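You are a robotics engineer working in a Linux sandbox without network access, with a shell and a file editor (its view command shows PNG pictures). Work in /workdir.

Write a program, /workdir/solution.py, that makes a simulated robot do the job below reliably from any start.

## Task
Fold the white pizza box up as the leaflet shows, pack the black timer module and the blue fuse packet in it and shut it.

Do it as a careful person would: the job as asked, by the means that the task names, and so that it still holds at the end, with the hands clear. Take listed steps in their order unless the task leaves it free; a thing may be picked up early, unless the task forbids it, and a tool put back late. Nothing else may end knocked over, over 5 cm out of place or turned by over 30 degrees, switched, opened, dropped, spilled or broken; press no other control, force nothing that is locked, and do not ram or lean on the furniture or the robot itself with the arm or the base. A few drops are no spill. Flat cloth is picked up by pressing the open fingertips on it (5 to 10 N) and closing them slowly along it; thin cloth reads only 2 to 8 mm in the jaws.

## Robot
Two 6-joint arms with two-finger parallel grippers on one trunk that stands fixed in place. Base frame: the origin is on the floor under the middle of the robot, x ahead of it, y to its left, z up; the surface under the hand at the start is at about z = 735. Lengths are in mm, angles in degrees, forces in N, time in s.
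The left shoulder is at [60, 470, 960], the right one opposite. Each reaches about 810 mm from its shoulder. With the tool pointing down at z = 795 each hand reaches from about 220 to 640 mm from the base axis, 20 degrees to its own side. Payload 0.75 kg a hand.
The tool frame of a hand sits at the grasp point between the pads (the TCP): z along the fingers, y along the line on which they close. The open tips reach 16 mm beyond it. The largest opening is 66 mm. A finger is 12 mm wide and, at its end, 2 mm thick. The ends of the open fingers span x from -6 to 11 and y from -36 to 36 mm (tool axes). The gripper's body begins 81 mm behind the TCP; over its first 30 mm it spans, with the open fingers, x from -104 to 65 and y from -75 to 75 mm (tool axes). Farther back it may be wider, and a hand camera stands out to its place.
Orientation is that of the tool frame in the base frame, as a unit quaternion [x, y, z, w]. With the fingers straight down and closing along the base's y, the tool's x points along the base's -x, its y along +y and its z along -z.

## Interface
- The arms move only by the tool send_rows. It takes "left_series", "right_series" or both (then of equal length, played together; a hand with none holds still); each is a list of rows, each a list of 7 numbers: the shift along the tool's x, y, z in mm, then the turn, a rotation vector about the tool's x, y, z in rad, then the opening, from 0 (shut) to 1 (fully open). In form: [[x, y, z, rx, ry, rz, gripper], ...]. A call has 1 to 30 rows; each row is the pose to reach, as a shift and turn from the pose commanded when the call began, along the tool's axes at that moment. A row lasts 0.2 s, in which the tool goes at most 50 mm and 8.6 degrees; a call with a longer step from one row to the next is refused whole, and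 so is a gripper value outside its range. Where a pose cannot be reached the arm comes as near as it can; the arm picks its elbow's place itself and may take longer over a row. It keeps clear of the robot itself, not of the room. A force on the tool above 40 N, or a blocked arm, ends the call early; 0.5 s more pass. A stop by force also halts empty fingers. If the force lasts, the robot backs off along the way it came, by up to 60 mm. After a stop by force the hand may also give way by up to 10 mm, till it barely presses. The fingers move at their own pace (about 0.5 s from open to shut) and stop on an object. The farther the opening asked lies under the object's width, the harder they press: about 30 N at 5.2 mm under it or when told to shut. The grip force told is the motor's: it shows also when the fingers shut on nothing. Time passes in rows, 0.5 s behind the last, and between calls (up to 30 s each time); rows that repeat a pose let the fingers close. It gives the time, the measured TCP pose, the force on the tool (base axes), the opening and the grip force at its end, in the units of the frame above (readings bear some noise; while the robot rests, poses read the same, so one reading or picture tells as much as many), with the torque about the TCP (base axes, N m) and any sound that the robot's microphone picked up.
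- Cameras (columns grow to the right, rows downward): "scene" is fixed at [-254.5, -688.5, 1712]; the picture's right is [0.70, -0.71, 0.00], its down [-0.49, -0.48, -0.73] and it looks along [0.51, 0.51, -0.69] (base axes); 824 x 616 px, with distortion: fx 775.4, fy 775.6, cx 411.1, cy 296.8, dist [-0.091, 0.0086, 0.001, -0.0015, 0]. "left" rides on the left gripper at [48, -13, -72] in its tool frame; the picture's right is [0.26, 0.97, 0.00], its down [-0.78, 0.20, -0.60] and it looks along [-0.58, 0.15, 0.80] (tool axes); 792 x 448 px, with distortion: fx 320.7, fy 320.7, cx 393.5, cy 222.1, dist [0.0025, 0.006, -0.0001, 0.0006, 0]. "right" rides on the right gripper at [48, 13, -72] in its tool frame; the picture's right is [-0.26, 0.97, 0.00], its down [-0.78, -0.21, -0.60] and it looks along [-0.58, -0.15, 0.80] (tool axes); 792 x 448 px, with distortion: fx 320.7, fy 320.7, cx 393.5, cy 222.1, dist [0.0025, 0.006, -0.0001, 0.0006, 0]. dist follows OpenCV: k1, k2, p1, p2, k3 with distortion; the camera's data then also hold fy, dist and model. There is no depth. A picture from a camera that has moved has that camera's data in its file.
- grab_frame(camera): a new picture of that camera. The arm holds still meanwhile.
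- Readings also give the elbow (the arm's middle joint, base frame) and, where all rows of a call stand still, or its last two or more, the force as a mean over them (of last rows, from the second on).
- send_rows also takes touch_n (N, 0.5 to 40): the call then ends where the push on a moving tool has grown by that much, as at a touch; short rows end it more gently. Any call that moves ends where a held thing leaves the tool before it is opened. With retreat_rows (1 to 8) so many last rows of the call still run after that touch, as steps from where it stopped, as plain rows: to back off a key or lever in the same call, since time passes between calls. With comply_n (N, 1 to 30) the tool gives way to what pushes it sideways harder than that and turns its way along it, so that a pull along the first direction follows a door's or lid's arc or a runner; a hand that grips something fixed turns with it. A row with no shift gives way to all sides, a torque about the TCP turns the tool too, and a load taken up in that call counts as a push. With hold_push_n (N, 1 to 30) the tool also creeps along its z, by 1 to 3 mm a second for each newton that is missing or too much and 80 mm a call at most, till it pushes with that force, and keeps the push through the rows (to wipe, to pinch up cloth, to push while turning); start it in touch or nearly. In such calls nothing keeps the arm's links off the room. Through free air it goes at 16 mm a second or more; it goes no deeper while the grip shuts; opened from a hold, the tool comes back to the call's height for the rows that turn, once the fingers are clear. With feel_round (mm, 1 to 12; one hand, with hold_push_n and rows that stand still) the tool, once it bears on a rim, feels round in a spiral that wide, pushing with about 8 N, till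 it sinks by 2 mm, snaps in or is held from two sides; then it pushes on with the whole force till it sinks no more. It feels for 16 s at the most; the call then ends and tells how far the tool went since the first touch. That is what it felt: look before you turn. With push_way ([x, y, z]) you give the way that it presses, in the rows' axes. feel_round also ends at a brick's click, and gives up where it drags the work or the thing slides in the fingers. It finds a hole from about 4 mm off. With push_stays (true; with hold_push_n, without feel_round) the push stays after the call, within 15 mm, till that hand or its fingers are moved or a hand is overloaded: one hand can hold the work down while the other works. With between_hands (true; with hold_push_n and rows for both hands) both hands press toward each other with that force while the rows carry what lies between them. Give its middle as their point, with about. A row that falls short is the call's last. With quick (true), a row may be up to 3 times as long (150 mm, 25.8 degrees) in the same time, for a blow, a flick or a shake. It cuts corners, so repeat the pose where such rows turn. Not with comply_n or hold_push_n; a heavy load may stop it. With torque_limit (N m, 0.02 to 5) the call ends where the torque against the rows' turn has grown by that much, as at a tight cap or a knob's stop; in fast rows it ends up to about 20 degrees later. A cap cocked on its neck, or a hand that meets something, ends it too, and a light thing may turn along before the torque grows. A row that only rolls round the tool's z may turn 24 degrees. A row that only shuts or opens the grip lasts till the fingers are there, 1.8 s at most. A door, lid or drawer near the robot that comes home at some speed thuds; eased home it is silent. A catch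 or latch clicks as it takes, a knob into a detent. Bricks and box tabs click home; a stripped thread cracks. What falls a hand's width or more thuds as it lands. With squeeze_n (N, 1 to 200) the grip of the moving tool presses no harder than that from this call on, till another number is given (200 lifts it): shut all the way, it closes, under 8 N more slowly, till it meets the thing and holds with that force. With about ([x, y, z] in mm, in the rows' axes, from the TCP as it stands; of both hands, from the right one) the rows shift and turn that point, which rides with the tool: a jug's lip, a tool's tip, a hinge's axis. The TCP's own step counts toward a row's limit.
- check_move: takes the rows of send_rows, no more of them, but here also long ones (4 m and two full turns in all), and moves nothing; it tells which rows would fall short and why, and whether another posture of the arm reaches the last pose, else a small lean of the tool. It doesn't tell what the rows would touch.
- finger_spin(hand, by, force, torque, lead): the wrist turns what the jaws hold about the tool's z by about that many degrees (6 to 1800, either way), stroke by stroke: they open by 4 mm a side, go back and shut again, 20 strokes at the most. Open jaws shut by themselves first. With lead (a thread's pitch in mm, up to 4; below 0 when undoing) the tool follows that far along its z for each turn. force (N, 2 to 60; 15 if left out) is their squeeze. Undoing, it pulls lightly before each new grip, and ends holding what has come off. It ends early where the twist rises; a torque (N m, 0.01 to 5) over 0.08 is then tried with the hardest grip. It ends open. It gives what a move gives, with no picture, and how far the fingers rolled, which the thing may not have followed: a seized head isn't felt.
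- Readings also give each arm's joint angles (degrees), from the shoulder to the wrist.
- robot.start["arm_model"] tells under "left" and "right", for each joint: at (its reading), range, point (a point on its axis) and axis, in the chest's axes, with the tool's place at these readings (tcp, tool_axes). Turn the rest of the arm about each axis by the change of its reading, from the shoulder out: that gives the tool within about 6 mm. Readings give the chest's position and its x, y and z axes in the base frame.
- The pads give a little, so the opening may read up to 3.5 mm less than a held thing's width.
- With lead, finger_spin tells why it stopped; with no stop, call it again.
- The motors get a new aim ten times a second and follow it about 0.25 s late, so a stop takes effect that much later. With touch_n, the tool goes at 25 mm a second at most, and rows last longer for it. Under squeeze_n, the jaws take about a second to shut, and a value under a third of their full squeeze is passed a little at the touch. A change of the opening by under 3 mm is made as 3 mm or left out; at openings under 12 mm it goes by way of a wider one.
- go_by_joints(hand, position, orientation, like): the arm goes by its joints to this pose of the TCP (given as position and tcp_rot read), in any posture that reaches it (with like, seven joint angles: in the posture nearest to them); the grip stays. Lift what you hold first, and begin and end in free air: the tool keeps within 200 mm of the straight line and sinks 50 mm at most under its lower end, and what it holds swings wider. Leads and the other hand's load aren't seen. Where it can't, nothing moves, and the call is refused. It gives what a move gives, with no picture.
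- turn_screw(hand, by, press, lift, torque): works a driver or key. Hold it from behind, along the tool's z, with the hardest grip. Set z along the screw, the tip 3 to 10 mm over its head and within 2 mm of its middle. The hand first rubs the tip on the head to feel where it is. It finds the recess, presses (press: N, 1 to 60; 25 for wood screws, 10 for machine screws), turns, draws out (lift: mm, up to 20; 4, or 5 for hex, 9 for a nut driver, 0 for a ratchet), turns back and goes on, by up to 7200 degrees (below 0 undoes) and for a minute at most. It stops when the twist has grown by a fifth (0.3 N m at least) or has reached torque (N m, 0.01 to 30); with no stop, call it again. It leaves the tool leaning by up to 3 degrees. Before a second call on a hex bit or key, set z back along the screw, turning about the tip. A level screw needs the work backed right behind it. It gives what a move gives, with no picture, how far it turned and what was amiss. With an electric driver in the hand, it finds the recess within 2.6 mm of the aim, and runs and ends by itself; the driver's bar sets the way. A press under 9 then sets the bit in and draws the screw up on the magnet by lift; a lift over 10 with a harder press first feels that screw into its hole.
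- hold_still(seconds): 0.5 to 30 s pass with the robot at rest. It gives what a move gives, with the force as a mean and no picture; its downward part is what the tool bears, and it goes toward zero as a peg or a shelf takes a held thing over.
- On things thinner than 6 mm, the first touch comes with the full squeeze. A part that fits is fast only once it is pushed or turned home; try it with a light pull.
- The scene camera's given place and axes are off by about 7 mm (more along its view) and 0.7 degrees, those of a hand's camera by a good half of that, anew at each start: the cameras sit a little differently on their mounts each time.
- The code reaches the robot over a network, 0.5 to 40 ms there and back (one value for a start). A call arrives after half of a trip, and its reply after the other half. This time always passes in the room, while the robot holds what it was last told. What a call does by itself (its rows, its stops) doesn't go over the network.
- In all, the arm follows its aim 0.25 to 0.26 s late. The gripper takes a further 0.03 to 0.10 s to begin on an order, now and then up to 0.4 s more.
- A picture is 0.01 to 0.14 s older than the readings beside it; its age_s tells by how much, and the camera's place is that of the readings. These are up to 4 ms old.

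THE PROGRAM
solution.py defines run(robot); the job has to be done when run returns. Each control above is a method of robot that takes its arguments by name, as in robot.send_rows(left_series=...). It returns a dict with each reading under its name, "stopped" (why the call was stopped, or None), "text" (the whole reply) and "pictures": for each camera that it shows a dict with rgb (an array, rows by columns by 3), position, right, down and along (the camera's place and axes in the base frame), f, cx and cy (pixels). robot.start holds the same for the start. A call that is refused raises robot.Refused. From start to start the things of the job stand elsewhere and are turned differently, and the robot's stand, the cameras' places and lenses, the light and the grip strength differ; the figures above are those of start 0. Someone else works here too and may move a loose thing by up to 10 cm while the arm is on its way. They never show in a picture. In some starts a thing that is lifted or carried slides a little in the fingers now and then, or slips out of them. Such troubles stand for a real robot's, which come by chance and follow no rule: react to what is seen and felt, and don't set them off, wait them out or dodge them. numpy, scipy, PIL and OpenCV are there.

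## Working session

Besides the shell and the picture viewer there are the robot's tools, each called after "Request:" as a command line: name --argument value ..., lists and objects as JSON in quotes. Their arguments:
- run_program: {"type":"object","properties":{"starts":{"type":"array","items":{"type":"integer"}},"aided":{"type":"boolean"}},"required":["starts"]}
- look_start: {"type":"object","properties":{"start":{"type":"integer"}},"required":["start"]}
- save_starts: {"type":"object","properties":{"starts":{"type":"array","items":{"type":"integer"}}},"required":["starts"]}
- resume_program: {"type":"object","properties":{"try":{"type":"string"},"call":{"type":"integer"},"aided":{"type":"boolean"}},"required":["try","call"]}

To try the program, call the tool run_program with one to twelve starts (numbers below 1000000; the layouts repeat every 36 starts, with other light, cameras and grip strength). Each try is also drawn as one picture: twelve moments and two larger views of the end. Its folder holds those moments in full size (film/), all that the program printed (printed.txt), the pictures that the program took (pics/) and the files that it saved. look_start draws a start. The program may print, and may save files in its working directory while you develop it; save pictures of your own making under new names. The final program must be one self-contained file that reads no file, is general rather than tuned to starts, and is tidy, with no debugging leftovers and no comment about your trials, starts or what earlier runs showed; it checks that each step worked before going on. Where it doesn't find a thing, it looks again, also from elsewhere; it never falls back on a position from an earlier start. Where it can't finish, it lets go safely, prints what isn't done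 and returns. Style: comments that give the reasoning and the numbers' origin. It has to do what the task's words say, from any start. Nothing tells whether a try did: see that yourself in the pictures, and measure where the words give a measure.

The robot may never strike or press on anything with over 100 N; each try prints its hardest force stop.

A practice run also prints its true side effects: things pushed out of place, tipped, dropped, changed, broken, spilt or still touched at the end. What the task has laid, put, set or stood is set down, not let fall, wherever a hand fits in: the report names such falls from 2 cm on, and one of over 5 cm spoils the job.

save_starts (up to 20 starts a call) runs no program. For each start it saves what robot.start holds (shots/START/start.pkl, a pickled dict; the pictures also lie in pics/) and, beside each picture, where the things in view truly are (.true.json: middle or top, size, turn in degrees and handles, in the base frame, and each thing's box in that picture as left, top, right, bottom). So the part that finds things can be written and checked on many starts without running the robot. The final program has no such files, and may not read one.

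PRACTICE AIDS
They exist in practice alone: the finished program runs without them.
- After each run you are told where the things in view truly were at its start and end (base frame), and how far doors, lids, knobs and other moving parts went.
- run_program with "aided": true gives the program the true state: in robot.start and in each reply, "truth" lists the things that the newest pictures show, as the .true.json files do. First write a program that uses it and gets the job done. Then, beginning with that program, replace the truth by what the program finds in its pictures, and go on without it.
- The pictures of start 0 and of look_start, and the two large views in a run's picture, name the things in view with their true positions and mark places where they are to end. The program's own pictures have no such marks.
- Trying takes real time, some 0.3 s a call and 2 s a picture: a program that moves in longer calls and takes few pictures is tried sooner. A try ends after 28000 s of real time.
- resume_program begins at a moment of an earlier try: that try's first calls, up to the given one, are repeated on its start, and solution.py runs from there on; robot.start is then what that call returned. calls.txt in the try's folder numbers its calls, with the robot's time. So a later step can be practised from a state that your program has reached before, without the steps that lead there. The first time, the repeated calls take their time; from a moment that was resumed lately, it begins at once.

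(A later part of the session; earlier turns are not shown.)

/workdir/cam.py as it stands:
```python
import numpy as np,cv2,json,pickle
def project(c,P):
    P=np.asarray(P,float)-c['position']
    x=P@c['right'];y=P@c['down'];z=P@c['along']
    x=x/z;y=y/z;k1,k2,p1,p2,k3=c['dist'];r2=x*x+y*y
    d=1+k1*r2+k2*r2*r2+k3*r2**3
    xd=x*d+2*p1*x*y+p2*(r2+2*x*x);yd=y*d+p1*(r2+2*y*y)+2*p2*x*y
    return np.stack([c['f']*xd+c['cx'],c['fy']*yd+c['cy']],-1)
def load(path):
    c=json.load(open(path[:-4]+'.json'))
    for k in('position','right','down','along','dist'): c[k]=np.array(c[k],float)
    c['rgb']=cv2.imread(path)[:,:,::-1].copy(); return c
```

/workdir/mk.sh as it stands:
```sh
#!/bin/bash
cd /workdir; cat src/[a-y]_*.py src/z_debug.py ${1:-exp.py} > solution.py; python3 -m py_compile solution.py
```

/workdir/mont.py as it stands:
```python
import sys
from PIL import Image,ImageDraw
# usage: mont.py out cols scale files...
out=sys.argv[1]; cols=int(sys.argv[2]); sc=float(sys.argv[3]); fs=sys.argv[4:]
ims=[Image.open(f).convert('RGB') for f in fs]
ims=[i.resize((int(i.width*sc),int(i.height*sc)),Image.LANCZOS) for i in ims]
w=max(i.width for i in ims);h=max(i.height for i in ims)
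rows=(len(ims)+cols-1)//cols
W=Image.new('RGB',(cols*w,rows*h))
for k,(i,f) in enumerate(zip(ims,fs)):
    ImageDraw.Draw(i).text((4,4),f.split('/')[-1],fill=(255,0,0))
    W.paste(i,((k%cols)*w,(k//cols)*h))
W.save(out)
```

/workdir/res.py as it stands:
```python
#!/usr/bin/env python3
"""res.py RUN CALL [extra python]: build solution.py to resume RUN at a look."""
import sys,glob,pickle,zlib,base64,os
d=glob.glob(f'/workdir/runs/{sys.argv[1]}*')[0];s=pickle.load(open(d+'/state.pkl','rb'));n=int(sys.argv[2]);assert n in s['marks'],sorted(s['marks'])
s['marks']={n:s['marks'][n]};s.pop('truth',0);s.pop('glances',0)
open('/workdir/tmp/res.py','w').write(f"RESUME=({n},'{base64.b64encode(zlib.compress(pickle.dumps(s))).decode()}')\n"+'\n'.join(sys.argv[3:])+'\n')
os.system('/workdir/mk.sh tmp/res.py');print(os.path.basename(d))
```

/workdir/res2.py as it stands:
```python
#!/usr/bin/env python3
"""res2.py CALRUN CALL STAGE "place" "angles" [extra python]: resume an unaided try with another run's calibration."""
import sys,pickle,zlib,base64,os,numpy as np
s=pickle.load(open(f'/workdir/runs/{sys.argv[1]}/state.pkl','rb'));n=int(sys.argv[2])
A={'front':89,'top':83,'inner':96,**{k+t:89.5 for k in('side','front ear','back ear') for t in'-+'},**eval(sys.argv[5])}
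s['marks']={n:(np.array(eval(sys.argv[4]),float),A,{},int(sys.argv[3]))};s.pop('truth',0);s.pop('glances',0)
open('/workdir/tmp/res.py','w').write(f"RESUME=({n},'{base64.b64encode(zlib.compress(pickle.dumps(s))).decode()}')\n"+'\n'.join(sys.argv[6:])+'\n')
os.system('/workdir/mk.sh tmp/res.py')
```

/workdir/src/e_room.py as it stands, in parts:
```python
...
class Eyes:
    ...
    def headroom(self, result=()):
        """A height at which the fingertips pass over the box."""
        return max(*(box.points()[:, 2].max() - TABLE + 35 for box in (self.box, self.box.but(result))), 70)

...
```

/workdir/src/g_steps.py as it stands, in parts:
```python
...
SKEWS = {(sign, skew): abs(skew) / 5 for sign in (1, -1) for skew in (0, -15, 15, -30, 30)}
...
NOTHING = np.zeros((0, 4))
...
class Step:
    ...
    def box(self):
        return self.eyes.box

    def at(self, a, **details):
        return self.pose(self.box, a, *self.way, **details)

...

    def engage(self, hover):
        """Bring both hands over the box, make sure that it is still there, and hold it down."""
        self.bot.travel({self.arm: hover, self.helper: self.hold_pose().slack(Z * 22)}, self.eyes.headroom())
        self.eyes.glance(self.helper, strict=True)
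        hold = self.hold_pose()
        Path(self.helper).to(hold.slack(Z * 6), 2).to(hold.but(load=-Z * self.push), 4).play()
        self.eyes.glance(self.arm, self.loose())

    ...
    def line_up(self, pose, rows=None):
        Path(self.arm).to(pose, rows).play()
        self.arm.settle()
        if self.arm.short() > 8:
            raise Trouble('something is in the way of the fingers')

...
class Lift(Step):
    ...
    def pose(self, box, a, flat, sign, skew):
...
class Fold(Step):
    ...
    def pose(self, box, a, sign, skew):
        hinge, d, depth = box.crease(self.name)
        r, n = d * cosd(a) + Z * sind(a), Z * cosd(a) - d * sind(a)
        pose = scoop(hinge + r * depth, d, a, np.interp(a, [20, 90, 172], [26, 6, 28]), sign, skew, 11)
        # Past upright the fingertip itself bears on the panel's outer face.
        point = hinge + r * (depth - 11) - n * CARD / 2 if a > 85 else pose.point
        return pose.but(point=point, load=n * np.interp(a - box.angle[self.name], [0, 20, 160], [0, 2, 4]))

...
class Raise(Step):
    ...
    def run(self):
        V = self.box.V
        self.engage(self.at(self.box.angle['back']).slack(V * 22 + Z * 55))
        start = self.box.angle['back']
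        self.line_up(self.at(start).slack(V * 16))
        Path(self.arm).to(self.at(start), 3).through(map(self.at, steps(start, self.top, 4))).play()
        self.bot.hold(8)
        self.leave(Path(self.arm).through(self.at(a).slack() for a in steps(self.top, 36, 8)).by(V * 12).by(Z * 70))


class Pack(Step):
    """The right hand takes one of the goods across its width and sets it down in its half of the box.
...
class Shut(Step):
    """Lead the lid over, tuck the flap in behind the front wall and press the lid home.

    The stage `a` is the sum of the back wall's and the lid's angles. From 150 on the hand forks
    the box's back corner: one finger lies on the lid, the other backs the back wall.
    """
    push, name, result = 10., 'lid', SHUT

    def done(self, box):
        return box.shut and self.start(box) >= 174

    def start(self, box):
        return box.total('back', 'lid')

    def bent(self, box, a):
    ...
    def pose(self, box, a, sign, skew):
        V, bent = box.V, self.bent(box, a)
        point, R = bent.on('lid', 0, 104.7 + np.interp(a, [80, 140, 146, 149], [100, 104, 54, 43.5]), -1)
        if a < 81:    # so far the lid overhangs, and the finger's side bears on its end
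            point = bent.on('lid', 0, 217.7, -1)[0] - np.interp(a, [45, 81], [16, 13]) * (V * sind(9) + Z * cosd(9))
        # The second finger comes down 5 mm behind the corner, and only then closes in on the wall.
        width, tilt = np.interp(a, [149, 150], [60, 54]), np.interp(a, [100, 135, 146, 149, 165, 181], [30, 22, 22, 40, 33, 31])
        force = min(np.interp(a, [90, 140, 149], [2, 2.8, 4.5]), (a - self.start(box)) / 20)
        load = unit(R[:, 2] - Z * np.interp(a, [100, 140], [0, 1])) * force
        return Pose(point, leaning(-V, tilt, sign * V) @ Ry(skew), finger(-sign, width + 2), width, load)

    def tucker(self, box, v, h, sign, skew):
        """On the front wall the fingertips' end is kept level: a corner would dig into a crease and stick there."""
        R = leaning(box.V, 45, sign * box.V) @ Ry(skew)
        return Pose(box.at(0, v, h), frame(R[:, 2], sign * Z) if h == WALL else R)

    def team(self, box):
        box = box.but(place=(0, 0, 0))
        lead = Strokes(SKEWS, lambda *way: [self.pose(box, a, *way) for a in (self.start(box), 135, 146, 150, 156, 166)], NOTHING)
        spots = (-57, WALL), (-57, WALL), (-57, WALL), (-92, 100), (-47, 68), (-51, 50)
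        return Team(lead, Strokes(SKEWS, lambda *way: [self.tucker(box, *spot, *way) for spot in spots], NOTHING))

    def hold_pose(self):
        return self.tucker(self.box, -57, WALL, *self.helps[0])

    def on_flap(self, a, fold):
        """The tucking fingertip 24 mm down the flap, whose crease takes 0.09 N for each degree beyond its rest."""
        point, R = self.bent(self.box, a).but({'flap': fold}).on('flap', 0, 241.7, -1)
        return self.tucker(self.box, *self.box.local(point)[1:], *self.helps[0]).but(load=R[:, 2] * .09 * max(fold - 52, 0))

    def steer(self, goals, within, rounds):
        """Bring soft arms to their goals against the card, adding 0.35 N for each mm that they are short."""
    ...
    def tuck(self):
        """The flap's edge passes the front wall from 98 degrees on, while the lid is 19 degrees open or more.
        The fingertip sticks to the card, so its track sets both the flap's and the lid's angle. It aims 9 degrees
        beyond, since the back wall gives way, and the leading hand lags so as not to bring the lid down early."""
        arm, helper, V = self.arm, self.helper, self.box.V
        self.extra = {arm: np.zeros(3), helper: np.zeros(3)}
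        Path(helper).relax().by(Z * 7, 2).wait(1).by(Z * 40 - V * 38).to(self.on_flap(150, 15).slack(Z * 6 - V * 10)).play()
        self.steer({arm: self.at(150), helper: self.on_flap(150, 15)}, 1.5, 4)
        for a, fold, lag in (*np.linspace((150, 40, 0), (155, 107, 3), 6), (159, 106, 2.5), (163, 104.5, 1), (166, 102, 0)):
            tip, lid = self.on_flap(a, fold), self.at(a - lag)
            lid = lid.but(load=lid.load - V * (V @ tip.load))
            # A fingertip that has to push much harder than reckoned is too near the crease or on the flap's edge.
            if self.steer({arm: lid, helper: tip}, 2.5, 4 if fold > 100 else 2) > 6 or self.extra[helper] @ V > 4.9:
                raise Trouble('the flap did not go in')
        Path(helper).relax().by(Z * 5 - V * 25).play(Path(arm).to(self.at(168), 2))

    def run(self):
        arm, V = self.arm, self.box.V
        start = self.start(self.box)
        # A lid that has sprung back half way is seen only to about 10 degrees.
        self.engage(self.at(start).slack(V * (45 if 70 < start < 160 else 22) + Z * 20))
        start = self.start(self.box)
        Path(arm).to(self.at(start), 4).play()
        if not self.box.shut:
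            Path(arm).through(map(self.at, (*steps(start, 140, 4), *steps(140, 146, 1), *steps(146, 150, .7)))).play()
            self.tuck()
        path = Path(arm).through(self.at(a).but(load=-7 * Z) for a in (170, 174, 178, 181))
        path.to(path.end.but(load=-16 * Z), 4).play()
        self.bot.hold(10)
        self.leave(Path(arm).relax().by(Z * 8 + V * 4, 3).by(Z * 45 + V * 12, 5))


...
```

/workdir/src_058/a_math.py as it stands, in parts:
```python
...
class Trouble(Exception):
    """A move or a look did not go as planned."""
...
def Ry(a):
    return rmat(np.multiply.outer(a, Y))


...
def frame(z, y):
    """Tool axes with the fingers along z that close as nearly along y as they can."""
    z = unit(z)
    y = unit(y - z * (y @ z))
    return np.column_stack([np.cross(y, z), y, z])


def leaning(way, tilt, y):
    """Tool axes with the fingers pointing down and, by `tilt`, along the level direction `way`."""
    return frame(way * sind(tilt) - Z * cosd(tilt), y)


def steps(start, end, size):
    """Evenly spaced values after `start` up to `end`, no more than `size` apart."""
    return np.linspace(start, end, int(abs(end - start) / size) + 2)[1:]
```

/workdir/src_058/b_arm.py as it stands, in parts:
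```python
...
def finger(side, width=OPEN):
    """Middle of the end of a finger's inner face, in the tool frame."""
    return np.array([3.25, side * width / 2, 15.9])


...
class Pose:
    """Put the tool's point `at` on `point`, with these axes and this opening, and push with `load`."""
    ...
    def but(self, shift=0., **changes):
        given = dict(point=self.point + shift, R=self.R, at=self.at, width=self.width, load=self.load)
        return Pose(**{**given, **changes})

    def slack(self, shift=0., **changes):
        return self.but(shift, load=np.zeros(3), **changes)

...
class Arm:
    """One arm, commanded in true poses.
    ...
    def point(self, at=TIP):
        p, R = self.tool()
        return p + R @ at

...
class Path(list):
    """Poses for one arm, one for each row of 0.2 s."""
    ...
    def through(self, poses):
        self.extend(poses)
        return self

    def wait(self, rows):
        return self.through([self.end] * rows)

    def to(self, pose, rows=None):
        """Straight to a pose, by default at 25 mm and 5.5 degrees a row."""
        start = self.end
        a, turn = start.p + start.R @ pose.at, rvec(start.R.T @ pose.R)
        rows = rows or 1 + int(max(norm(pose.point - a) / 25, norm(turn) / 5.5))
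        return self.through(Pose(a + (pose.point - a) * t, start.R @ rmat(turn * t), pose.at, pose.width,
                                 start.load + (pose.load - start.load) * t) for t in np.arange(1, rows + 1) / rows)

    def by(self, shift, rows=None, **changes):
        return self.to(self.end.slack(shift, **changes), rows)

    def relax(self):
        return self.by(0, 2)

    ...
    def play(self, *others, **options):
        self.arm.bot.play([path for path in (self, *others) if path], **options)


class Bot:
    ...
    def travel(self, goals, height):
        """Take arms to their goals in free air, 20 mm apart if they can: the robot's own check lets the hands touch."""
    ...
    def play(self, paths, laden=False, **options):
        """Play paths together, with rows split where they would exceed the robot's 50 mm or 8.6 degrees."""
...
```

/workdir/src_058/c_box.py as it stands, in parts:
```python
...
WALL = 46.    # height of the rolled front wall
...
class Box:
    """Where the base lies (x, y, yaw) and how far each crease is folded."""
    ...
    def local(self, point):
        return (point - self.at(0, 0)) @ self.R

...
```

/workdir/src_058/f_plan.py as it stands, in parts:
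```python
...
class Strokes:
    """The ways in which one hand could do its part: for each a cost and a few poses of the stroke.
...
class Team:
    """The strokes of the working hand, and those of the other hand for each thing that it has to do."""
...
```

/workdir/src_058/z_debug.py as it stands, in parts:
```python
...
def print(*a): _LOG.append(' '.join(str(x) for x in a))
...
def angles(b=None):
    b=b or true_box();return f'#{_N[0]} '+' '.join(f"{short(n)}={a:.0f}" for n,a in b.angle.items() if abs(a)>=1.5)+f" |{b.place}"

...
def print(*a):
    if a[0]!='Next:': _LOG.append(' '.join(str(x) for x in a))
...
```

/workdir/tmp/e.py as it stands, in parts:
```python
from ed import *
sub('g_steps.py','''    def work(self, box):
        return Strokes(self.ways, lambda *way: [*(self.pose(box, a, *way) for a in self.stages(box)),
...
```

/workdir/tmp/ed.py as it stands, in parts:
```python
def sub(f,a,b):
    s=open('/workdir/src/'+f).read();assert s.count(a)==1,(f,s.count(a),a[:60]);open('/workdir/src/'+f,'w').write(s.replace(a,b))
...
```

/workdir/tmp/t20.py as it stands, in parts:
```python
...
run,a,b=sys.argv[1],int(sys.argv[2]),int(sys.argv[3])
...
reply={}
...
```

```bash
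cd /workdir; cat tmp/t72.py; ./py tmp/t72.py 055 056 057 060 | cut -c1-220; python3 mont.py tmp/o.png 2 0.8 runs/059_start152/pics/60[6-9]_*.png runs/062_start152/pics/*.png; ls runs/062_start152/ runs/062_start152/pics
```

```text
from lib import *
for R in sys.argv[1:]:
  for d in sorted(glob.glob(f'/workdir/runs/{R}_start*')):
    rec=pickle.load(open(d+'/rec.pkl','rb'));st=pickle.load(open(d+'/state.pkl','rb'))
    log=open(d+'/log.txt').read().splitlines();mark=0
    for li,l in enumerate(log):
        m=re.match(r'\s+look (\d+)',l)
        if m: mark=int(m[1])
        if l.startswith('STEP shut'):
            hand=re.search(r"\['(\w+)'",l)[1];other='left' if hand=='right' else 'right'
            reply={};prev=None;T={}
            for i,(k,kw,r) in enumerate(rec):
                old=reply;reply={**reply,**r};To=dict(T)
                for e in r.get('truth') or []: T[e['name'].replace('white pizza box','').strip()]=e
                if i+1>mark+4 and k=='send_rows' and len(kw.get(other+'_series',[]))in(9,10,11) and not kw.get(hand+'_series') and prev==hand:
                    box=Box((*To['']['centre'][:2],To['']['yaw']))
                    bot=type('B',(),{})();bot.reply=old;arm=Arm(bot,other);arm.cal=st['cal'][other=='right']
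                    R_=arm.tool()[1]
                    out=f' tip{box.local(arm.point())} low{box.local(arm.point(low_corner(R_)))} F{np.array(old[other+"_ft_force"])@box.R} '
                    out+=' '.join(f"{n[:2]}{To[n]['now']:.0f}>{T[n]['now']:.0f}" for n in('front wall','wall top','inner wall','lid flap','lid'))
                    print(d[14:17],d[23:],i+1,l[14:].replace("'",'')[-14:].ljust(14),out);break
                if k=='send_rows': prev=hand if kw.get(hand+'_series') and not kw.get(other+'_series') else None
                if i+1>mark+30: break
055 36 599  0), [(1, 0)]]  tip[  0.8 -56.3  46.6] low[  0.8 -57.4  45.6] F[-1.5 -4.5 20.2] fr91>89 wa82>82 in97>97 li51>42 li61>61
055 40 520 15), [(1, 0)]]  tip[  7.7 -54.9  47.9] low[  7.8 -55.9  46.8] F[-0.8 -2.  22.6] fr91>89 wa85>85 in94>94 li53>42 li61>62
055 53 657 15), [(1, 0)]]  tip[ -0.  -64.5  44.7] low[ -0.  -65.5  43.7] F[-2.  -2.3 21.6] fr90>89 wa80>80 in99>99 li53>44 li64>63
055 53 689 15), [(1, 0)]]  tip[ -1.6 -65.   44.6] low[ -1.6 -66.   43.6] F[-3.2 -1.7 20.9] fr90>89 wa80>80 in99>99 li54>44 li72>71
055 53 719 15), [(1, 0)]]  tip[ -1.2 -64.9  44.7] low[ -1.2 -65.9  43.6] F[-2.4 -1.1 20.3] fr90>89 wa80>80 in99>99 li54>47 li71>70
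055 59 606  0), [(1, 0)]]  tip[  5.2 -56.9  45.9] low[  5.2 -58.   44.8] F[-0.9 -5.2 23.3] fr91>89 wa83>83 in96>96 li54>43 li61>61
055 63 537  0), [(1, 0)]]  tip[  0.7 -53.8  46.5] low[  0.7 -54.9  45.5] F[-0.7 -1.4 19.3] fr91>89 wa83>83 in96>96 li52>42 li60>61
055 65 656  0), [(1, 0)]]  tip[  1.4 -59.7  46. ] low[  1.4 -60.8  45. ] F[-1.3 -4.5 20.6] fr91>89 wa89>89 in90>90 li54>46 li62>62
055 66 600  0), [(1, 0)]]  tip[ -6.9 -57.5  45.5] low[ -6.9 -58.6  44.4] F[-2.3 -4.4 20.7] fr91>89 wa86>86 in92>93 li53>42 li63>62
055 66 681 15), [(1, 0)]]  tip[ -6.  -60.9  43.3] low[ -6.  -61.9  42.2] F[-3.3 -3.  20.2] fr91>89 wa90>90 in88>89 li56>47 li71>69
055 66 681 15), [(1, 0)]]  tip[ -6.  -60.9  43.3] low[ -6.  -61.9  42.2] F[-3.3 -3.  20.2] fr91>89 wa90>90 in88>89 li56>47 li71>69
055 67 571  0), [(1, 0)]]  tip[ -5.4 -58.7  46.1] low[ -5.4 -59.8  45. ] F[-2.4 -1.4 20. ] fr90>89 wa88>88 in91>91 li54>44 li62>61
055 68 510  0), [(1, 0)]]  tip[ -4.1 -55.1  47. ] low[ -4.  -56.1  45.9] F[-0.3  0.1 21.7] fr90>89 wa80>80 in99>99 li52>43 li61>61
055 69 534 , [(-1, -15)]]  tip[  1.  -56.8  48.2] low[  5.9 -57.   46.3] F[ 8.5 -4.2 24.5] fr91>89 wa88>88 in91>91 li53>42 li60>62
055 70 563 ), [(1, -15)]]  tip[ -1.  -56.1  46.1] low[ -5.9 -56.2  44.1] F[-2.7 -1.7 21.2] fr90>90 wa92>74 in87>104 li56>51 li59>38
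055 70 582 ), [(1, -30)]]  tip[ -0.5 -55.4  47.2] low[ -4.8 -54.7  44.4] F[-1.2  0.8 19.3] fr89>89 wa91>91 in88>88 li55>44 li62>63
055 71 525  0), [(1, 0)]]  tip[ -1.2 -58.6  45.6] low[ -1.2 -59.7  44.5] F[-3.2 -4.5 20.9] fr90>89 wa80>80 in99>99 li53>42 li62>63
055 71 560  0), [(1, 0)]]  tip[ -4.3 -57.5  45.9] low[ -4.3 -58.5  44.9] F[-2.2 -1.5 20.7] fr90>89 wa80>80 in99>99 li56>48 li70>68
056 37 539 0), [(1, 15)]]  tip[  5.2 -58.3  46.8] low[ 10.1 -58.4  44.9] F[-1.7 -4.4 22. ] fr91>89 wa84>84 in95>95 li53>44 li60>61
056 38 588 ), [(1, -15)]]  tip[  0.  -54.   48.6] low[ -4.8 -54.1  46.6] F[-1.4 -2.2 21.5] fr89>89 wa80>80 in99>99 li52>44 li61>62
056 39 648  0), [(1, 0)]]  tip[  0.5 -55.2  47.3] low[  0.5 -56.3  46.2] F[ 0.9 -1.8 20.2] fr90>89 wa80>80 in98>98 li52>44 li61>60
056 41 473 ), [(1, -15)]]  tip[ -5.7 -61.4  47.7] low[-10.5 -61.5  45.7] F[-3.6 -1.8 21.4] fr89>89 wa84>84 in95>95 li48>39 li61>62
056 42 557  0), [(1, 0)]]  tip[ -1.4 -56.8  45.7] low[ -1.4 -57.9  44.6] F[-1.2 -1.2 20. ] fr90>89 wa92>92 in87>87 li50>42 li62>62
056 45 488  0), [(1, 0)]]  tip[ -3.8 -56.9  46.7] low[ -3.8 -57.9  45.6] F[-1.4 -1.4 20.4] fr90>89 wa86>86 in93>93 li55>44 li61>61
056 51 510 , [(-1, -15)]]  tip[  5.  -57.8  48. ] low[  9.8 -57.9  46. ] F[ 3.1 -3.1 22.7] fr90>89 wa84>84 in95>95 li51>41 li59>62
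056 53 696 15), [(1, 0)]]  tip[  0.6 -62.   46.5] low[  0.6 -63.1  45.4] F[-2.5 -3.2 21.6] fr90>89 wa83>83 in96>96 li52>43 li63>62
056 64 613  0), [(1, 0)]]  tip[  0.8 -57.4  46.3] low[  0.8 -58.5  45.2] F[-2.  -1.3 23.1] fr91>89 wa81>81 in98>98 li49>39 li60>61
056 66 618  0), [(1, 0)]]  tip[ -7.3 -58.8  45.9] low[ -7.4 -59.9  44.8] F[-1.4 -3.7 20.7] fr91>89 wa86>86 in93>93 li49>39 li63>62
056 70 562 ), [(1, -15)]]  tip[ -4.6 -56.6  45.9] low[ -9.4 -56.8  43.9] F[-5.  -1.4 21.4] fr90>89 wa90>79 in89>100 li53>44 li59>39
056 71 520  0), [(1, 0)]]  tip[ -3.7 -57.   46.7] low[ -3.7 -58.1  45.6] F[-1.6 -2.5 19.3] fr90>89 wa81>81 in98>98 li53>44 li62>61
060 149 558 0), [(1, 15)]]  tip[ -2.4 -62.9  47.2] low[ -2.1 -63.8  46.1] F[-1.4 -3.5 16.8] fr90>89 wa81>81 in98>98 li52>42 li58>60
060 152 616 ), [(1, -15)]]  tip[ -0.3 -57.6  47.1] low[ -0.7 -58.5  46. ] F[-3.2 -0.2 17.5] fr90>89 wa83>83 in96>96 li52>42 li58>61
060 185 538 ), [(1, -15)]]  tip[ -6.8 -60.3  47.3] low[ -7.2 -61.3  46.2] F[-2.3 -1.4 18.1] fr89>89 wa82>82 in97>97 li51>43 li59>61
060 188 590 5), [(1, 15)]]  tip[  1.6 -58.4  46.4] low[  1.9 -59.3  45.3] F[-0.6 -2.4 17.4] fr90>89 wa90>90 in90>90 li57>54 li58>58
060 188 609 15), [(1, 0)]]  tip[  1.2 -56.4  46.9] low[  1.2 -57.4  45.8] F[-1.  -1.6 17. ] fr90>89 wa90>90 in90>90 li56>44 li69>72
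runs/062_start152/:
calls.txt
film
film.png
log.txt
printed.txt
rec.pkl
solution.py
state.pklTraceback (most recent call last):
  File "/workdir/mont.py", line 5, in <module>
    ims=[Image.open(f).convert('RGB') for f in fs]
         ~~~~~~~~~~^^^
    fp = builtins.open(filename, "rb")
FileNotFoundError: [Errno 2] No such file or directory: 'runs/062_start152/pics/*.png'
ls: cannot access 'runs/062_start152/pics': No such file or directory
```

```bash
cd /workdir; cat > tmp/xshut.py <<'E'
Pack.done=lambda s,b:True
_sp=Shut.perform
def _p(self,*a):
    try: _sp(self,*a)
    except Trouble as t: print('trouble',t)
    raise SystemExit
Shut.perform=_p
_main=main
def main(r):
    try: _main(r)
    except SystemExit: pass
E
./res2.py 060_start152 549 8 "(397.8,-58.6,-19.4)" "{'back':44,'lid':1,'flap':55,'wing-':101,'wing+':99}" "$(cat tmp/xshut.py)"
```

```text
(no output)
```

Request:
resume_program --try "059_start152" --call 549 --aided true

```text
start 152: the program ran to its end; ended at 1286 s after 23 calls; force stops 0; side effects: ship box roll is still touched; ship box lid is still touched; ship box flap is still touched; picture: runs/063_start152/film.png
truly, at the start (base frame, mm): white pizza box middle [438.0, 47.0, 736.0], turned -2.0 degrees; black timer module middle [412.0, -228.0, 752.0], turned 80.0 degrees; white pizza box inside top [438.0, 49.0, 738.0], turned -2.0 degrees; blue fuse packet middle [490.0, -242.0, 752.0], turned 80.0 degrees; small goods board middle [456.0, -236.0, 739.0], turned 80.0 degrees; white pizza box left side middle [324.0, 52.0, 736.0], turned to 0.0 degrees (shut 90.0, open 0.0); white pizza box inner wall middle [432.0, -86.0, 736.0], turned to 0.0 degrees (shut 90.0, open 0.0); white pizza box left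 front ear middle [321.0, -34.0, 736.0], turned to -0.0 degrees (shut 90.0, open 0.0); white pizza box left back ear middle [328.0, 134.0, 736.0], turned to 0.0 degrees (shut 90.0, open 0.0); white pizza box wall top middle [433.0, -61.0, 736.0], turned to -0.0 degrees (shut 90.0, open 0.0); white pizza box front wall middle [434.0, -36.0, 736.0], turned to -0.0 degrees (shut 90.0, open 0.0); white pizza box left lid wing middle [342.0, 215.0, 736.0], turned to 0.0 degrees (shut 90.0, open 0.0); white pizza box back wall middle [441.0, 130.0, 736.0], turned to -0.0 degrees (shut 90.0, open 0.0); white pizza box right front ear middle [547.0, -43.0, 736.0], turned to -0.0 degrees (shut 90.0, open 0.0); white pizza box lid middle [444.0, 208.0, 736.0], turned to -0.0 degrees (shut 90.0, open 0.0); white pizza box right side middle [551.0, 42.0, 736.0], turned to 0.0 degrees (shut 90.0, open 0.0)
truly, at the end (base frame, mm): white pizza box middle [400.0, -79.0, 753.0], turned -29.0 degrees; black timer module middle [392.0, -30.0, 753.0], turned -24.0 degrees; white pizza box wall top middle [379.0, -117.0, 810.0], turned to 91.6 degrees (shut 90.0, open 0.0); white pizza box front wall middle [375.0, -125.0, 791.0], turned to 90.8 degrees (shut 90.0, open 0.0); white pizza box inner wall middle [378.0, -119.0, 789.0], turned to 87.5 degrees (shut 90.0, open 0.0); white pizza box lid flap middle [386.0, -105.0, 852.0], turned to 53.0 degrees (shut 90.0, open 0.0); white pizza box back wall middle [431.0, -22.0, 757.0], turned to 90.7 degrees (shut 90.0, open 0.0); white pizza box lid middle [414.0, -53.0, 816.0], turned to 62.5 degrees (shut 90.0, open 0.0); white pizza box left back ear middle [371.0, 8.0, 758.0], turned to 90.1 degrees (shut 90.0, open 0.0); white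 pizza box left lid wing middle [334.0, -24.0, 807.0], turned to 100.6 degrees (shut 90.0, open 0.0); white pizza box left side middle [322.0, -30.0, 774.0], turned to 89.5 degrees (shut 90.0, open 0.0); white pizza box right side middle [483.0, -118.0, 774.0], turned to 90.0 degrees (shut 90.0, open 0.0); small goods board middle [455.0, -233.0, 739.0], turned 78.0 degrees; yellow towel middle [659.0, -387.0, 759.0], its own corners [[677.0, -303.0, 738.0], [733.0, -393.0, 740.0], [691.0, -537.0, 748.0], [682.0, -322.0, 775.0]], 24% lying open; box leaflet middle [855.0, -16.0, 868.0], turned -74.0 degrees
truly, parts that move: white pizza box left side turns from 90 (shut) to 0 (open) degrees: 0 at the start, 0 to 139.7 on the way, 89.5 at the end; white pizza box inner wall turns from 90 (shut) to 0 (open) degrees: 0 at the start, 0 to 110.1 on the way, 87.5 at the end; white pizza box left front ear turns from 90 (shut) to 0 (open) degrees: -0 at the start, -11.3 to 146.6 on the way, 91.1 at the end; white pizza box left back ear turns from 90 (shut) to 0 (open) degrees: 0 at the start, -11.3 to 152.4 on the way, 90.1 at the end; white pizza box wall top turns from 90 (shut) to 0 (open) degrees: -0 at the start, -0 to 91.6 on the way, 91.6 at the end; white pizza box front wall turns from 90 (shut) to 0 (open) degrees: -0 at the start, -1.3 to 91.1 on the way, 90.8 at the end; white pizza box left lid wing turns from 90 (shut) to 0 (open) degrees: 0 at the start, 0 to 168.2 on the way, 100.6 at the end; white pizza box back wall turns from 90 (shut) to 0 (open) degrees: -0 at the start, -3.3 to 90.7 on the way, 90.7 at the end
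```

```bash
cd /workdir; cat runs/063_start152/log.txt | cut -c1-200; ./py tmp/t20.py 063_start152 557 572 | cut -c1-170;  ./py tmp/t20.py 063_start152 557 572 x | cut -c90-170; ./py - <<'E'
from lib import *
rec=pickle.load(open('runs/063_start152/rec.pkl','rb'));st=pickle.load(open('runs/063_start152/state.pkl','rb'));reply={}
for i,(k,kw,r) in enumerate(rec,550):
    reply.update(r);T={e['name'].replace('white pizza box','').strip():e for e in r.get('truth') or []}
    if i>=558 and k=='send_rows':
        b=type('B',(),{})();b.reply=reply;a=Arm(b,'right');a.cal=st['cal'][1];box=Box(*st['truth'][554])
        print(i,box.local(a.point()),*(f"{n} {box.local(np.array(T[n]['centre'],float))} {T[n].get('now')}" for n in('wall top','lid flap','') if n in T))
E
```

```text
  look 554 fr=89 to=90 in=89 ba=44 fl=53 si-=90 fe-=90 be-=89 wi-=101 si+=90 fe+=90 be+=87 wi+=98 |[398.9 -58.1 -19.3] off [-0.2  0.3 -0.1] to-7 in+7 274/343 0.2s 
STEP shut lid 10 ['left', (1, -15), [(1, 15)]]
    glance 558 right 18/26 [-0.4 -0.3 -0.3] off [-0.6 -0.  -0.4] to-7 in+7
    glance 560 left 0/1 [0. 0. 0.] off [-0.6 -0.1 -0.4] to-7 in+7
    steer 1.3 [0.  0.4] [0.4 0. ]
    steer 2.5 [-0.4  1. ] [ 0.7 -0.8]
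    steer 2.3 [-1.6  2. ] [ 2.2 -1.1]
    steer 4.1 [-3.5  0.5] [ 3.3 -0.9]
    steer 5.8 [-5.5 -1.5] [5.5 0.4]
trouble the flap did not go in
557 send_ 28/28 t1264 | [ -0.4 218.6  98.6] w60 F[ 0.3 -0.1  1.3] | [ -1.3 -57.2  68.2] w1 F[1.2 0.9 1. ] fw89 wt90 iw89 ls90 rs90 lfe90 rfe90
558 grab_ 0/0 t1264 | [ -0.4 218.6  98.6] w60 F[ 0.3 -0.1  1.3] | [ -1.3 -57.2  68.2] w1 F[1.2 0.9 1. ] fw89 wt90 iw89 ls90 rs90 lfe90 rfe90
559 send_ 0/6 t1265 | [ -0.4 218.6  98.6] w60 F[ 0.1 -0.6  0.9] | [ -0.  -58.3  46.3] w0 F[ 0.1  0.6 14.6] fw89 wt90 iw89 ls90 rs90 lfe90 rfe90
560 grab_ 0/0 t1265 | [ -0.4 218.6  98.6] w60 F[ 0.1 -0.6  0.9] | [ -0.  -58.3  46.3] w0 F[ 0.1  0.6 14.6] fw89 wt90 iw89 ls90 rs90 lfe90 rfe90
561 send_ 4/0 t1267 | [  2.8 199.2  81.7] w60 F[-2.6  1.1  1.4] | [  0.1 -58.2  46.4] w0 F[ 0.5  0.3 15. ] fw89 wt90 iw89 ls90 rs90 lfe90 rfe90
562 send_ 30/0 t1273 | [-5.  34.5 68.7] w60 F[ 2.7 -1.7  4.4] | [ -0.2 -58.5  46.1] w0 F[ 0.2 -2.5 15.6] fw89 wt90 iw89 ls90 lfe90 rfe90
563 send_ 7/0 t1276 | [-1.7 40.5 62.1] w53 F[-10.5   7.8  16.8] | [ -0.7 -58.3  45.9] w0 F[ 0.7 -0.2 14.7] fw89 wt90 iw89 rs90 lfe90 rfe90
564 send_ 0/11 t1278 | [-0.3 43.  51. ] w54 F[-0.4  1.7  2.2] | [ -0.5 -72.8 111.5] w0 F[ 1.  -1.8 -3.6] fw89 wt78 iw101 rs90 lfe90 rfe90
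565 send_ 2/2 t1279 | [ 1.3 45.9 49. ] w54 F[0.6 2.2 2.8] | [  2.4 -60.7 108.8] w0 F[-3.  -6.9  4.6] fw91 wt76 iw103 ls90 lfe90 rfe90
566 send_ 2/2 t1280 | [ 1.7 47.2 48.4] w54 F[1.4 2.6 0. ] | [  2.  -61.2 100.9] w0 F[-0.6 -5.7  6.6] fw91 wt77 iw102 ls90 lfe91 rfe91
567 send_ 2/2 t1281 | [ 1.3 48.  47.6] w54 F[ 1.1  2.9 -1.2] | [  0.8 -62.2  92.2] w0 F[-0.2 -4.1  5.3] fw91 wt82 iw96 ls90 lfe91 rfe91
568 send_ 2/2 t1282 | [ 1.9 47.2 49.3] w54 F[ 1.5  2.3 -1.7] | [  1.  -62.4  90.6] w0 F[-1.8 -5.6  4.3] fw91 wt83 iw96 ls90 lfe91 rfe91
569 send_ 2/2 t1283 | [ 3.4 48.  51.4] w53 F[ 2.4  3.8 -1. ] | [  1.5 -60.6  83.2] w0 F[-2.7 -8.8  4.4] fw91 wt87 iw92 ls90 lfe91 rfe91
570 send_ 2/2 t1284 | [ 3.7 49.  52. ] w54 F[2.1 6.4 3.8] | [  1.9 -59.   83.9] w0 F[ -1.4 -10.3   3.3] fw91 wt87 iw92 ls90 lfe91 rfe91
571 send_ 2/2 t1285 | [ 4.7 49.8 52.1] w53 F[-1.3 10.9  5.5] | [  2.4 -60.   75.4] w0 F[ -2.3 -16.9   7.6] fw91 wt92 iw88 ls90 lfe91 rfe91
572 send_ 2/2 t1286 | [ 5.  50.6 52.1] w53 F[-0.5 13.1  8.4] | [  2.6 -59.3  76.2] w0 F[ -1.8 -17.    2.1] fw91 wt92 iw88 ls90 lfe91 rfe91
1 F[1.2 0.9 1. ] l0 lf53 llw101 rlw98 ls90 rs90
F[1.2 0.9 1. ] l0 lf53 llw101 rlw98 ls90 rs90
F[ 0.1  0.6 14.6] l0 lf53 llw101 rlw98 ls90 rs90
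F[ 0.1  0.6 14.6] l0 lf53 llw101 rlw98 ls90 rs90
F[ 0.5  0.3 15. ] l0 lf53 llw101 rlw98 ls90 rs90
 0.2 -2.5 15.6] bw88 l62 lf46 llw101 rlw98 ls90
F[ 0.7 -0.2 14.7] bw91 l50 lf42 llw101 rlw98 rs90
 1.  -1.8 -3.6] bw90 l47 lf42 llw101 rlw98 rs90
 -6.9  4.6] bw91 l59 lf42 llw101 rlw98 ls90
 -5.7  6.6] bw91 l62 lf42 llw101 rlw98 ls90
0.2 -4.1  5.3] bw91 l66 lf42 llw101 rlw98 ls90
1.8 -5.6  4.3] bw91 l65 lf42 llw101 rlw98 ls90
2.7 -8.8  4.4] bw91 l64 lf47 llw101 rlw98 ls90
4 -10.3   3.3] bw91 l64 lf47 llw101 rlw98 ls90
-2.3 -16.9   7.6] bw91 l62 lf53 llw101 rlw98 ls90
-1.8 -17.    2.1] bw91 l62 lf53 llw101 rlw98 ls90
559 [ -0.  -58.3  46.3] wall top [ -2.5 -59.   45. ] 89.8 lid flap [ -3.1 169.6 129. ] 52.7  [-2.8 -0.8  1. ] None
561 [  0.1 -58.2  46.4] wall top [ -2.5 -59.   45. ] 89.8 lid flap [ -2.8 168.7 129. ] 52.7  [-2.8 -0.8  1. ] None
562 [ -0.2 -58.5  46.1] wall top [ -2.5 -59.   45. ] 89.8 lid flap [ -2.  -51.4  97. ] 46.5  [-2.8 -0.8  1. ] None
563 [ -0.7 -58.3  45.9] wall top [ -1.8 -60.9  45. ] 89.8 lid flap [ -1.8 -46.1 115. ] 42.1  [-1.2 -2.4  1. ] None
564 [ -0.5 -72.8 111.5] wall top [ -1.9 -75.8 111. ] 77.9 lid flap [  9.5 -14.6 161. ] 42.3  [ -1.  -54.3  41. ] None
565 [  2.4 -60.7 108.8] wall top [  1.  -63.1 109. ] 75.8 lid flap [  5.9 -28.5 148. ] 42.3  [  2.6 -43.5  39. ] None
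566 [  2.  -61.2 100.9] wall top [  0.1 -63.4 101. ] 76.9 lid flap [  4.1 -38.7 140. ] 42.3  [  3.8 -37.7  33. ] None
567 [  0.8 -62.2  92.2] wall top [ -0.5 -64.7  92. ] 82.5 lid flap [  1.1 -48.2 128. ] 42.3  [  4.7 -31.1  28. ] None
568 [  1.  -62.4  90.6] wall top [ -1.5 -65.   90. ] 83.0 lid flap [  1.5 -49.2 127. ] 42.3  [  4.7 -31.1  27. ] None
569 [  1.5 -60.6  83.2] wall top [  0.1 -63.4  83. ] 87.1 lid flap [  2.4 -48.8 122. ] 47.3  [  6.5 -24.1  22. ] None
570 [  1.9 -59.   83.9] wall top [  0.4 -61.2  83. ] 87.2 lid flap [  3.  -47.6 122. ] 46.6  [  6.1 -23.2  23. ] None
571 [  2.4 -60.   75.4] wall top [  0.7 -62.1  75. ] 91.6 lid flap [  3.3 -48.5 116. ] 53.1  [  8.  -19.3  18. ] None
572 [  2.6 -59.3  76.2] wall top [  0.7 -62.1  75. ] 91.6 lid flap [  3.3 -48.5 117. ] 53.0  [  8.  -19.3  18. ] None
```

```bash
cd /workdir; cat tmp/ed.py; cd tmp; cat > e1.py <<'E'
from ed import sub
g='g_steps.py'
sub(g,'''    def engage(self, hover):
        """Bring both hands over the box, make sure that it is still there, and hold it down."""
        self.bot.travel({self.arm: hover, self.helper: self.hold_pose().slack(Z * 22)}, self.eyes.headroom())''',
'''    def engage(self, hover, aside=0.):
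        """Bring both hands over the box, make sure that it is still there, and hold it down."""
        self.bot.travel({self.arm: hover, self.helper: self.hold_pose().slack(Z * 22 + aside)}, self.eyes.headroom())''')
sub(g,'''        self.engage(self.at(self.box.angle['back']).slack(V * 22 + Z * 55))
        start = self.box.angle['back']
        self.line_up(self.at(start).slack(V * 16))
        Path(self.arm).to(self.at(start), 3).through''','''        # The flap overhangs the fingertip's place by 17 mm, and by 26 mm if it lies flat.
        self.engage(self.at(self.box.angle['back']).slack(V * 35 + Z * 55))
        start = self.box.angle['back']
        self.line_up(self.at(start).slack(V * 30))
        Path(self.arm).to(self.at(start), 5).through''')
sub(g,'''    The stage `a` is the sum of the back wall's and the lid's angles. From 150 on the hand forks
    the box's back corner: one finger lies on the lid, the other backs the back wall.
''','''    The stage `a` is the sum of the back wall's and the lid's angles. From 150 on the hand forks
    the box's back corner: one finger lies on the lid, the other backs the back wall. The first
    slides down to its place while the lid is upright, since it sticks once the crease pushes back.
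''')
sub(g,'''np.interp(a, [80, 140, 146, 149], [100, 104, 54, 43.5])''','''np.interp(a, [80, 92], [100, 43.5])''')
sub(g,'''        # The second finger comes down 5 mm behind the corner, and only then closes in on the wall.
        width, tilt = np.interp(a, [149, 150], [60, 54]), np.interp(a, [100, 135, 146, 149, 165, 181], [30, 22, 22, 40, 33, 31])
        force = min(np.interp(a, [90, 140, 149], [2, 2.8, 4.5]), (a - self.start(box)) / 20)
''','''        tilt = np.interp(a, [100, 149, 165, 181], [30, 40, 33, 31])
        force = min(np.interp(a, [80, 149], [2, 4.5]), (a - self.start(box)) / 20)
''')
sub(g,'''finger(-sign, width + 2), width, load)

    def tucker(self, box, v, h, sign, skew):
        """On the front wall the fingertips' end is kept level: a corner would dig into a crease and stick there."""
        R = leaning(box.V, 45, sign * box.V) @ Ry(skew)
        return Pose(box.at(0, v, h), frame(R[:, 2], sign * Z) if h == WALL else R)
''','''finger(-sign, 56), 54., load)

    def tucker(self, box, v, h, sign, skew):
        return Pose(box.at(0, v, h), leaning(box.V, 45, sign * box.V) @ Ry(skew))

    def straddle(self, box, sign, skew):
        """One pad on the front wall's inner edge, 9 mm from its end, and the other finger just outside
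        the wall. A fingertip pressed on the wall's thin top could dig in and stick."""
        return self.tucker(box, -53.4, WALL, sign, skew).but(at=finger(sign, 27) - 9 * Z, width=27.)
''')
sub(g,'''        lead = Strokes(SKEWS, lambda *way: [self.pose(box, a, *way) for a in (self.start(box), 135, 146, 150, 156, 166)], NOTHING)
        spots = (-57, WALL), (-57, WALL), (-57, WALL), (-92, 100), (-47, 68), (-51, 50)
        return Team(lead, Strokes(SKEWS, lambda *way: [self.tucker(box, *spot, *way) for spot in spots], NOTHING))

    def hold_pose(self):
        return self.tucker(self.box, -57, WALL, *self.helps[0])
''','''        stages, spots = np.maximum((0, 92, 150, 150, 156, 166), self.start(box)), ((-95, 95), (-47, 68), (-51, 50))

        def helping(*way):
            return [self.straddle(box, *way)] * 3 + [self.tucker(box, *spot, *way) for spot in spots]
        return Team(Strokes(SKEWS, lambda *way: [self.pose(box, a, *way) for a in stages], NOTHING), Strokes(SKEWS, helping, NOTHING))

    def hold_pose(self):
        return self.straddle(self.box, *self.helps[0])
''')
sub(g,'''        Path(helper).relax().by(Z * 7, 2).wait(1).by(Z * 40 - V * 38).to(self.on_flap(150, 15).slack(Z * 6 - V * 10)).play()
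''','''        if self.steer({arm: self.at(150)}, 3, 3) > 6:
            raise Trouble('the lid did not come down')
        Path(helper).relax().by(Z * 3, 1).by(Z * 47 - V * 47, 4).to(self.on_flap(150, 15).slack(Z * 6 - V * 10), 3).play()
''')
sub(g,'''.slack(V * (45 if 70 < start < 160 else 22) + Z * 20))''','''.slack(V * (45 if 70 < start < 160 else 22) + Z * 20), -V * 9)''')
sub(g,'''            Path(arm).through(map(self.at, (*steps(start, 140, 4), *steps(140, 146, 1), *steps(146, 150, .7)))).play()
''','''            stages = *range(36, 80, 4), *range(80, 92, 2), *range(92, 150, 4)
            Path(arm).through(self.at(a) for a in stages if a > start).play()
''')
E
python3 e1.py; cd ..; ./res2.py 060_start152 549 8 "(397.8,-58.6,-19.4)" "{'back':44,'lid':1,'flap':55,'wing-':101,'wing+':99}" "$(cat tmp/xshut.py)" "fine(Shut,3,False)"
```

```text
def sub(f,a,b):
    s=open('/workdir/src/'+f).read();assert s.count(a)==1,(f,s.count(a),a[:60]);open('/workdir/src/'+f,'w').write(s.replace(a,b))
def between(f,a,z,b):
    s=open('/workdir/src/'+f).read();assert s.count(a)==1,(f,s.count(a),a[:60]);i=s.index(a);j=s.index(z,i+len(a)) if z else len(s);open('/workdir/src/'+f,'w').write(s[:i]+b+s[j:])
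```

Request:
resume_program --try "059_start152" --call 549 --aided true

```text
start 152: the program ran to its end; ended at 1281 s after 26 calls; force stops 0; side effects: ship box front is still touched; ship box inner is still touched; ship box back is still touched; ship box lid is still touched; ship kit is still touched; ship timer does not stay where it was left; picture: runs/064_start152/film.png
truly, at the start (base frame, mm): white pizza box middle [438.0, 47.0, 736.0], turned -2.0 degrees; black timer module middle [412.0, -228.0, 752.0], turned 80.0 degrees; white pizza box inside top [438.0, 49.0, 738.0], turned -2.0 degrees; blue fuse packet middle [490.0, -242.0, 752.0], turned 80.0 degrees; small goods board middle [456.0, -236.0, 739.0], turned 80.0 degrees; white pizza box left side middle [324.0, 52.0, 736.0], turned to 0.0 degrees (shut 90.0, open 0.0); white pizza box inner wall middle [432.0, -86.0, 736.0], turned to 0.0 degrees (shut 90.0, open 0.0); white pizza box left front ear middle [321.0, -34.0, 736.0], turned to -0.0 degrees (shut 90.0, open 0.0); white pizza box left back ear middle [328.0, 134.0, 736.0], turned to 0.0 degrees (shut 90.0, open 0.0); white pizza box wall top middle [433.0, -61.0, 736.0], turned to -0.0 degrees (shut 90.0, open 0.0); white pizza box front wall middle [434.0, -36.0, 736.0], turned to -0.0 degrees (shut 90.0, open 0.0); white pizza box left lid wing middle [342.0, 215.0, 736.0], turned to 0.0 degrees (shut 90.0, open 0.0); white pizza box back wall middle [441.0, 130.0, 736.0], turned to -0.0 degrees (shut 90.0, open 0.0); white pizza box right front ear middle [547.0, -43.0, 736.0], turned to -0.0 degrees (shut 90.0, open 0.0); white pizza box lid middle [444.0, 208.0, 736.0], turned to -0.0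 degrees (shut 90.0, open 0.0); white pizza box right side middle [551.0, 42.0, 736.0], turned to 0.0 degrees (shut 90.0, open 0.0)
truly, at the end (base frame, mm): white pizza box middle [392.0, -72.0, 747.0], turned -20.0 degrees; black timer module middle [366.0, -52.0, 759.0], turned -20.0 degrees; white pizza box inside top [392.0, -70.0, 749.0], turned -20.0 degrees; blue fuse packet middle [431.0, -76.0, 758.0], turned 69.0 degrees; white pizza box front wall middle [369.0, -132.0, 758.0], turned to 89.3 degrees (shut 90.0, open 0.0); white pizza box inner wall middle [372.0, -126.0, 759.0], turned to 89.3 degrees (shut 90.0, open 0.0); white pizza box wall top middle [369.0, -133.0, 779.0], turned to 89.8 degrees (shut 90.0, open 0.0); white pizza box back wall middle [412.0, -19.0, 779.0], turned to 91.5 degrees (shut 90.0, open 0.0); white pizza box lid middle [406.0, -34.0, 855.0], turned to 1.4 degrees (shut 90.0, open 0.0); white pizza box right side middle [477.0, -107.0, 768.0], turned to 89.7 degrees (shut 90.0, open 0.0); white pizza box left side middle [305.0, -43.0, 768.0], turned to 89.1 degrees (shut 90.0, open 0.0); white pizza box left lid wing middle [321.0, -20.0, 854.0], turned to 100.6 degrees (shut 90.0, open 0.0); small goods board middle [453.0, -237.0, 739.0], turned 77.0 degrees; white pizza box lid flap middle [396.0, -61.0, 917.0], turned to 52.6 degrees (shut 90.0, open 0.0); yellow towel middle [659.0, -387.0, 759.0], its own corners [[677.0, -303.0, 738.0], [733.0, -393.0, 740.0], [691.0, -537.0, 748.0], [682.0, -322.0, 775.0]], 24% lying open; box leaflet middle [855.0, -16.0, 868.0], turned -74.0 degrees
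truly, parts that move: white pizza box left side turns from 90 (shut) to 0 (open) degrees: 0 at the start, 0 to 89.5 on the way, 89.1 at the end; white pizza box inner wall turns from 90 (shut) to 0 (open) degrees: 0 at the start, 0 to 89.3 on the way, 89.3 at the end; white pizza box left front ear turns from 90 (shut) to 0 (open) degrees: -0 at the start, -0 to -0 on the way, -0 at the end; white pizza box left back ear turns from 90 (shut) to 0 (open) degrees: 0 at the start, 0 to 112.4 on the way, 112.4 at the end; white pizza box wall top turns from 90 (shut) to 0 (open) degrees: -0 at the start, -0 to 89.8 on the way, 89.8 at the end; white pizza box front wall turns from 90 (shut) to 0 (open) degrees: -0 at the start, -0 to 89.3 on the way, 89.3 at the end; white pizza box left lid wing turns from 90 (shut) to 0 (open) degrees: 0 at the start, 0 to 100.6 on the way, 100.6 at the end; white pizza box back wall turns from 90 (shut) to 0 (open) degrees: -0 at the start, -0 to 91.5 on the way, 91.5 at the end
```

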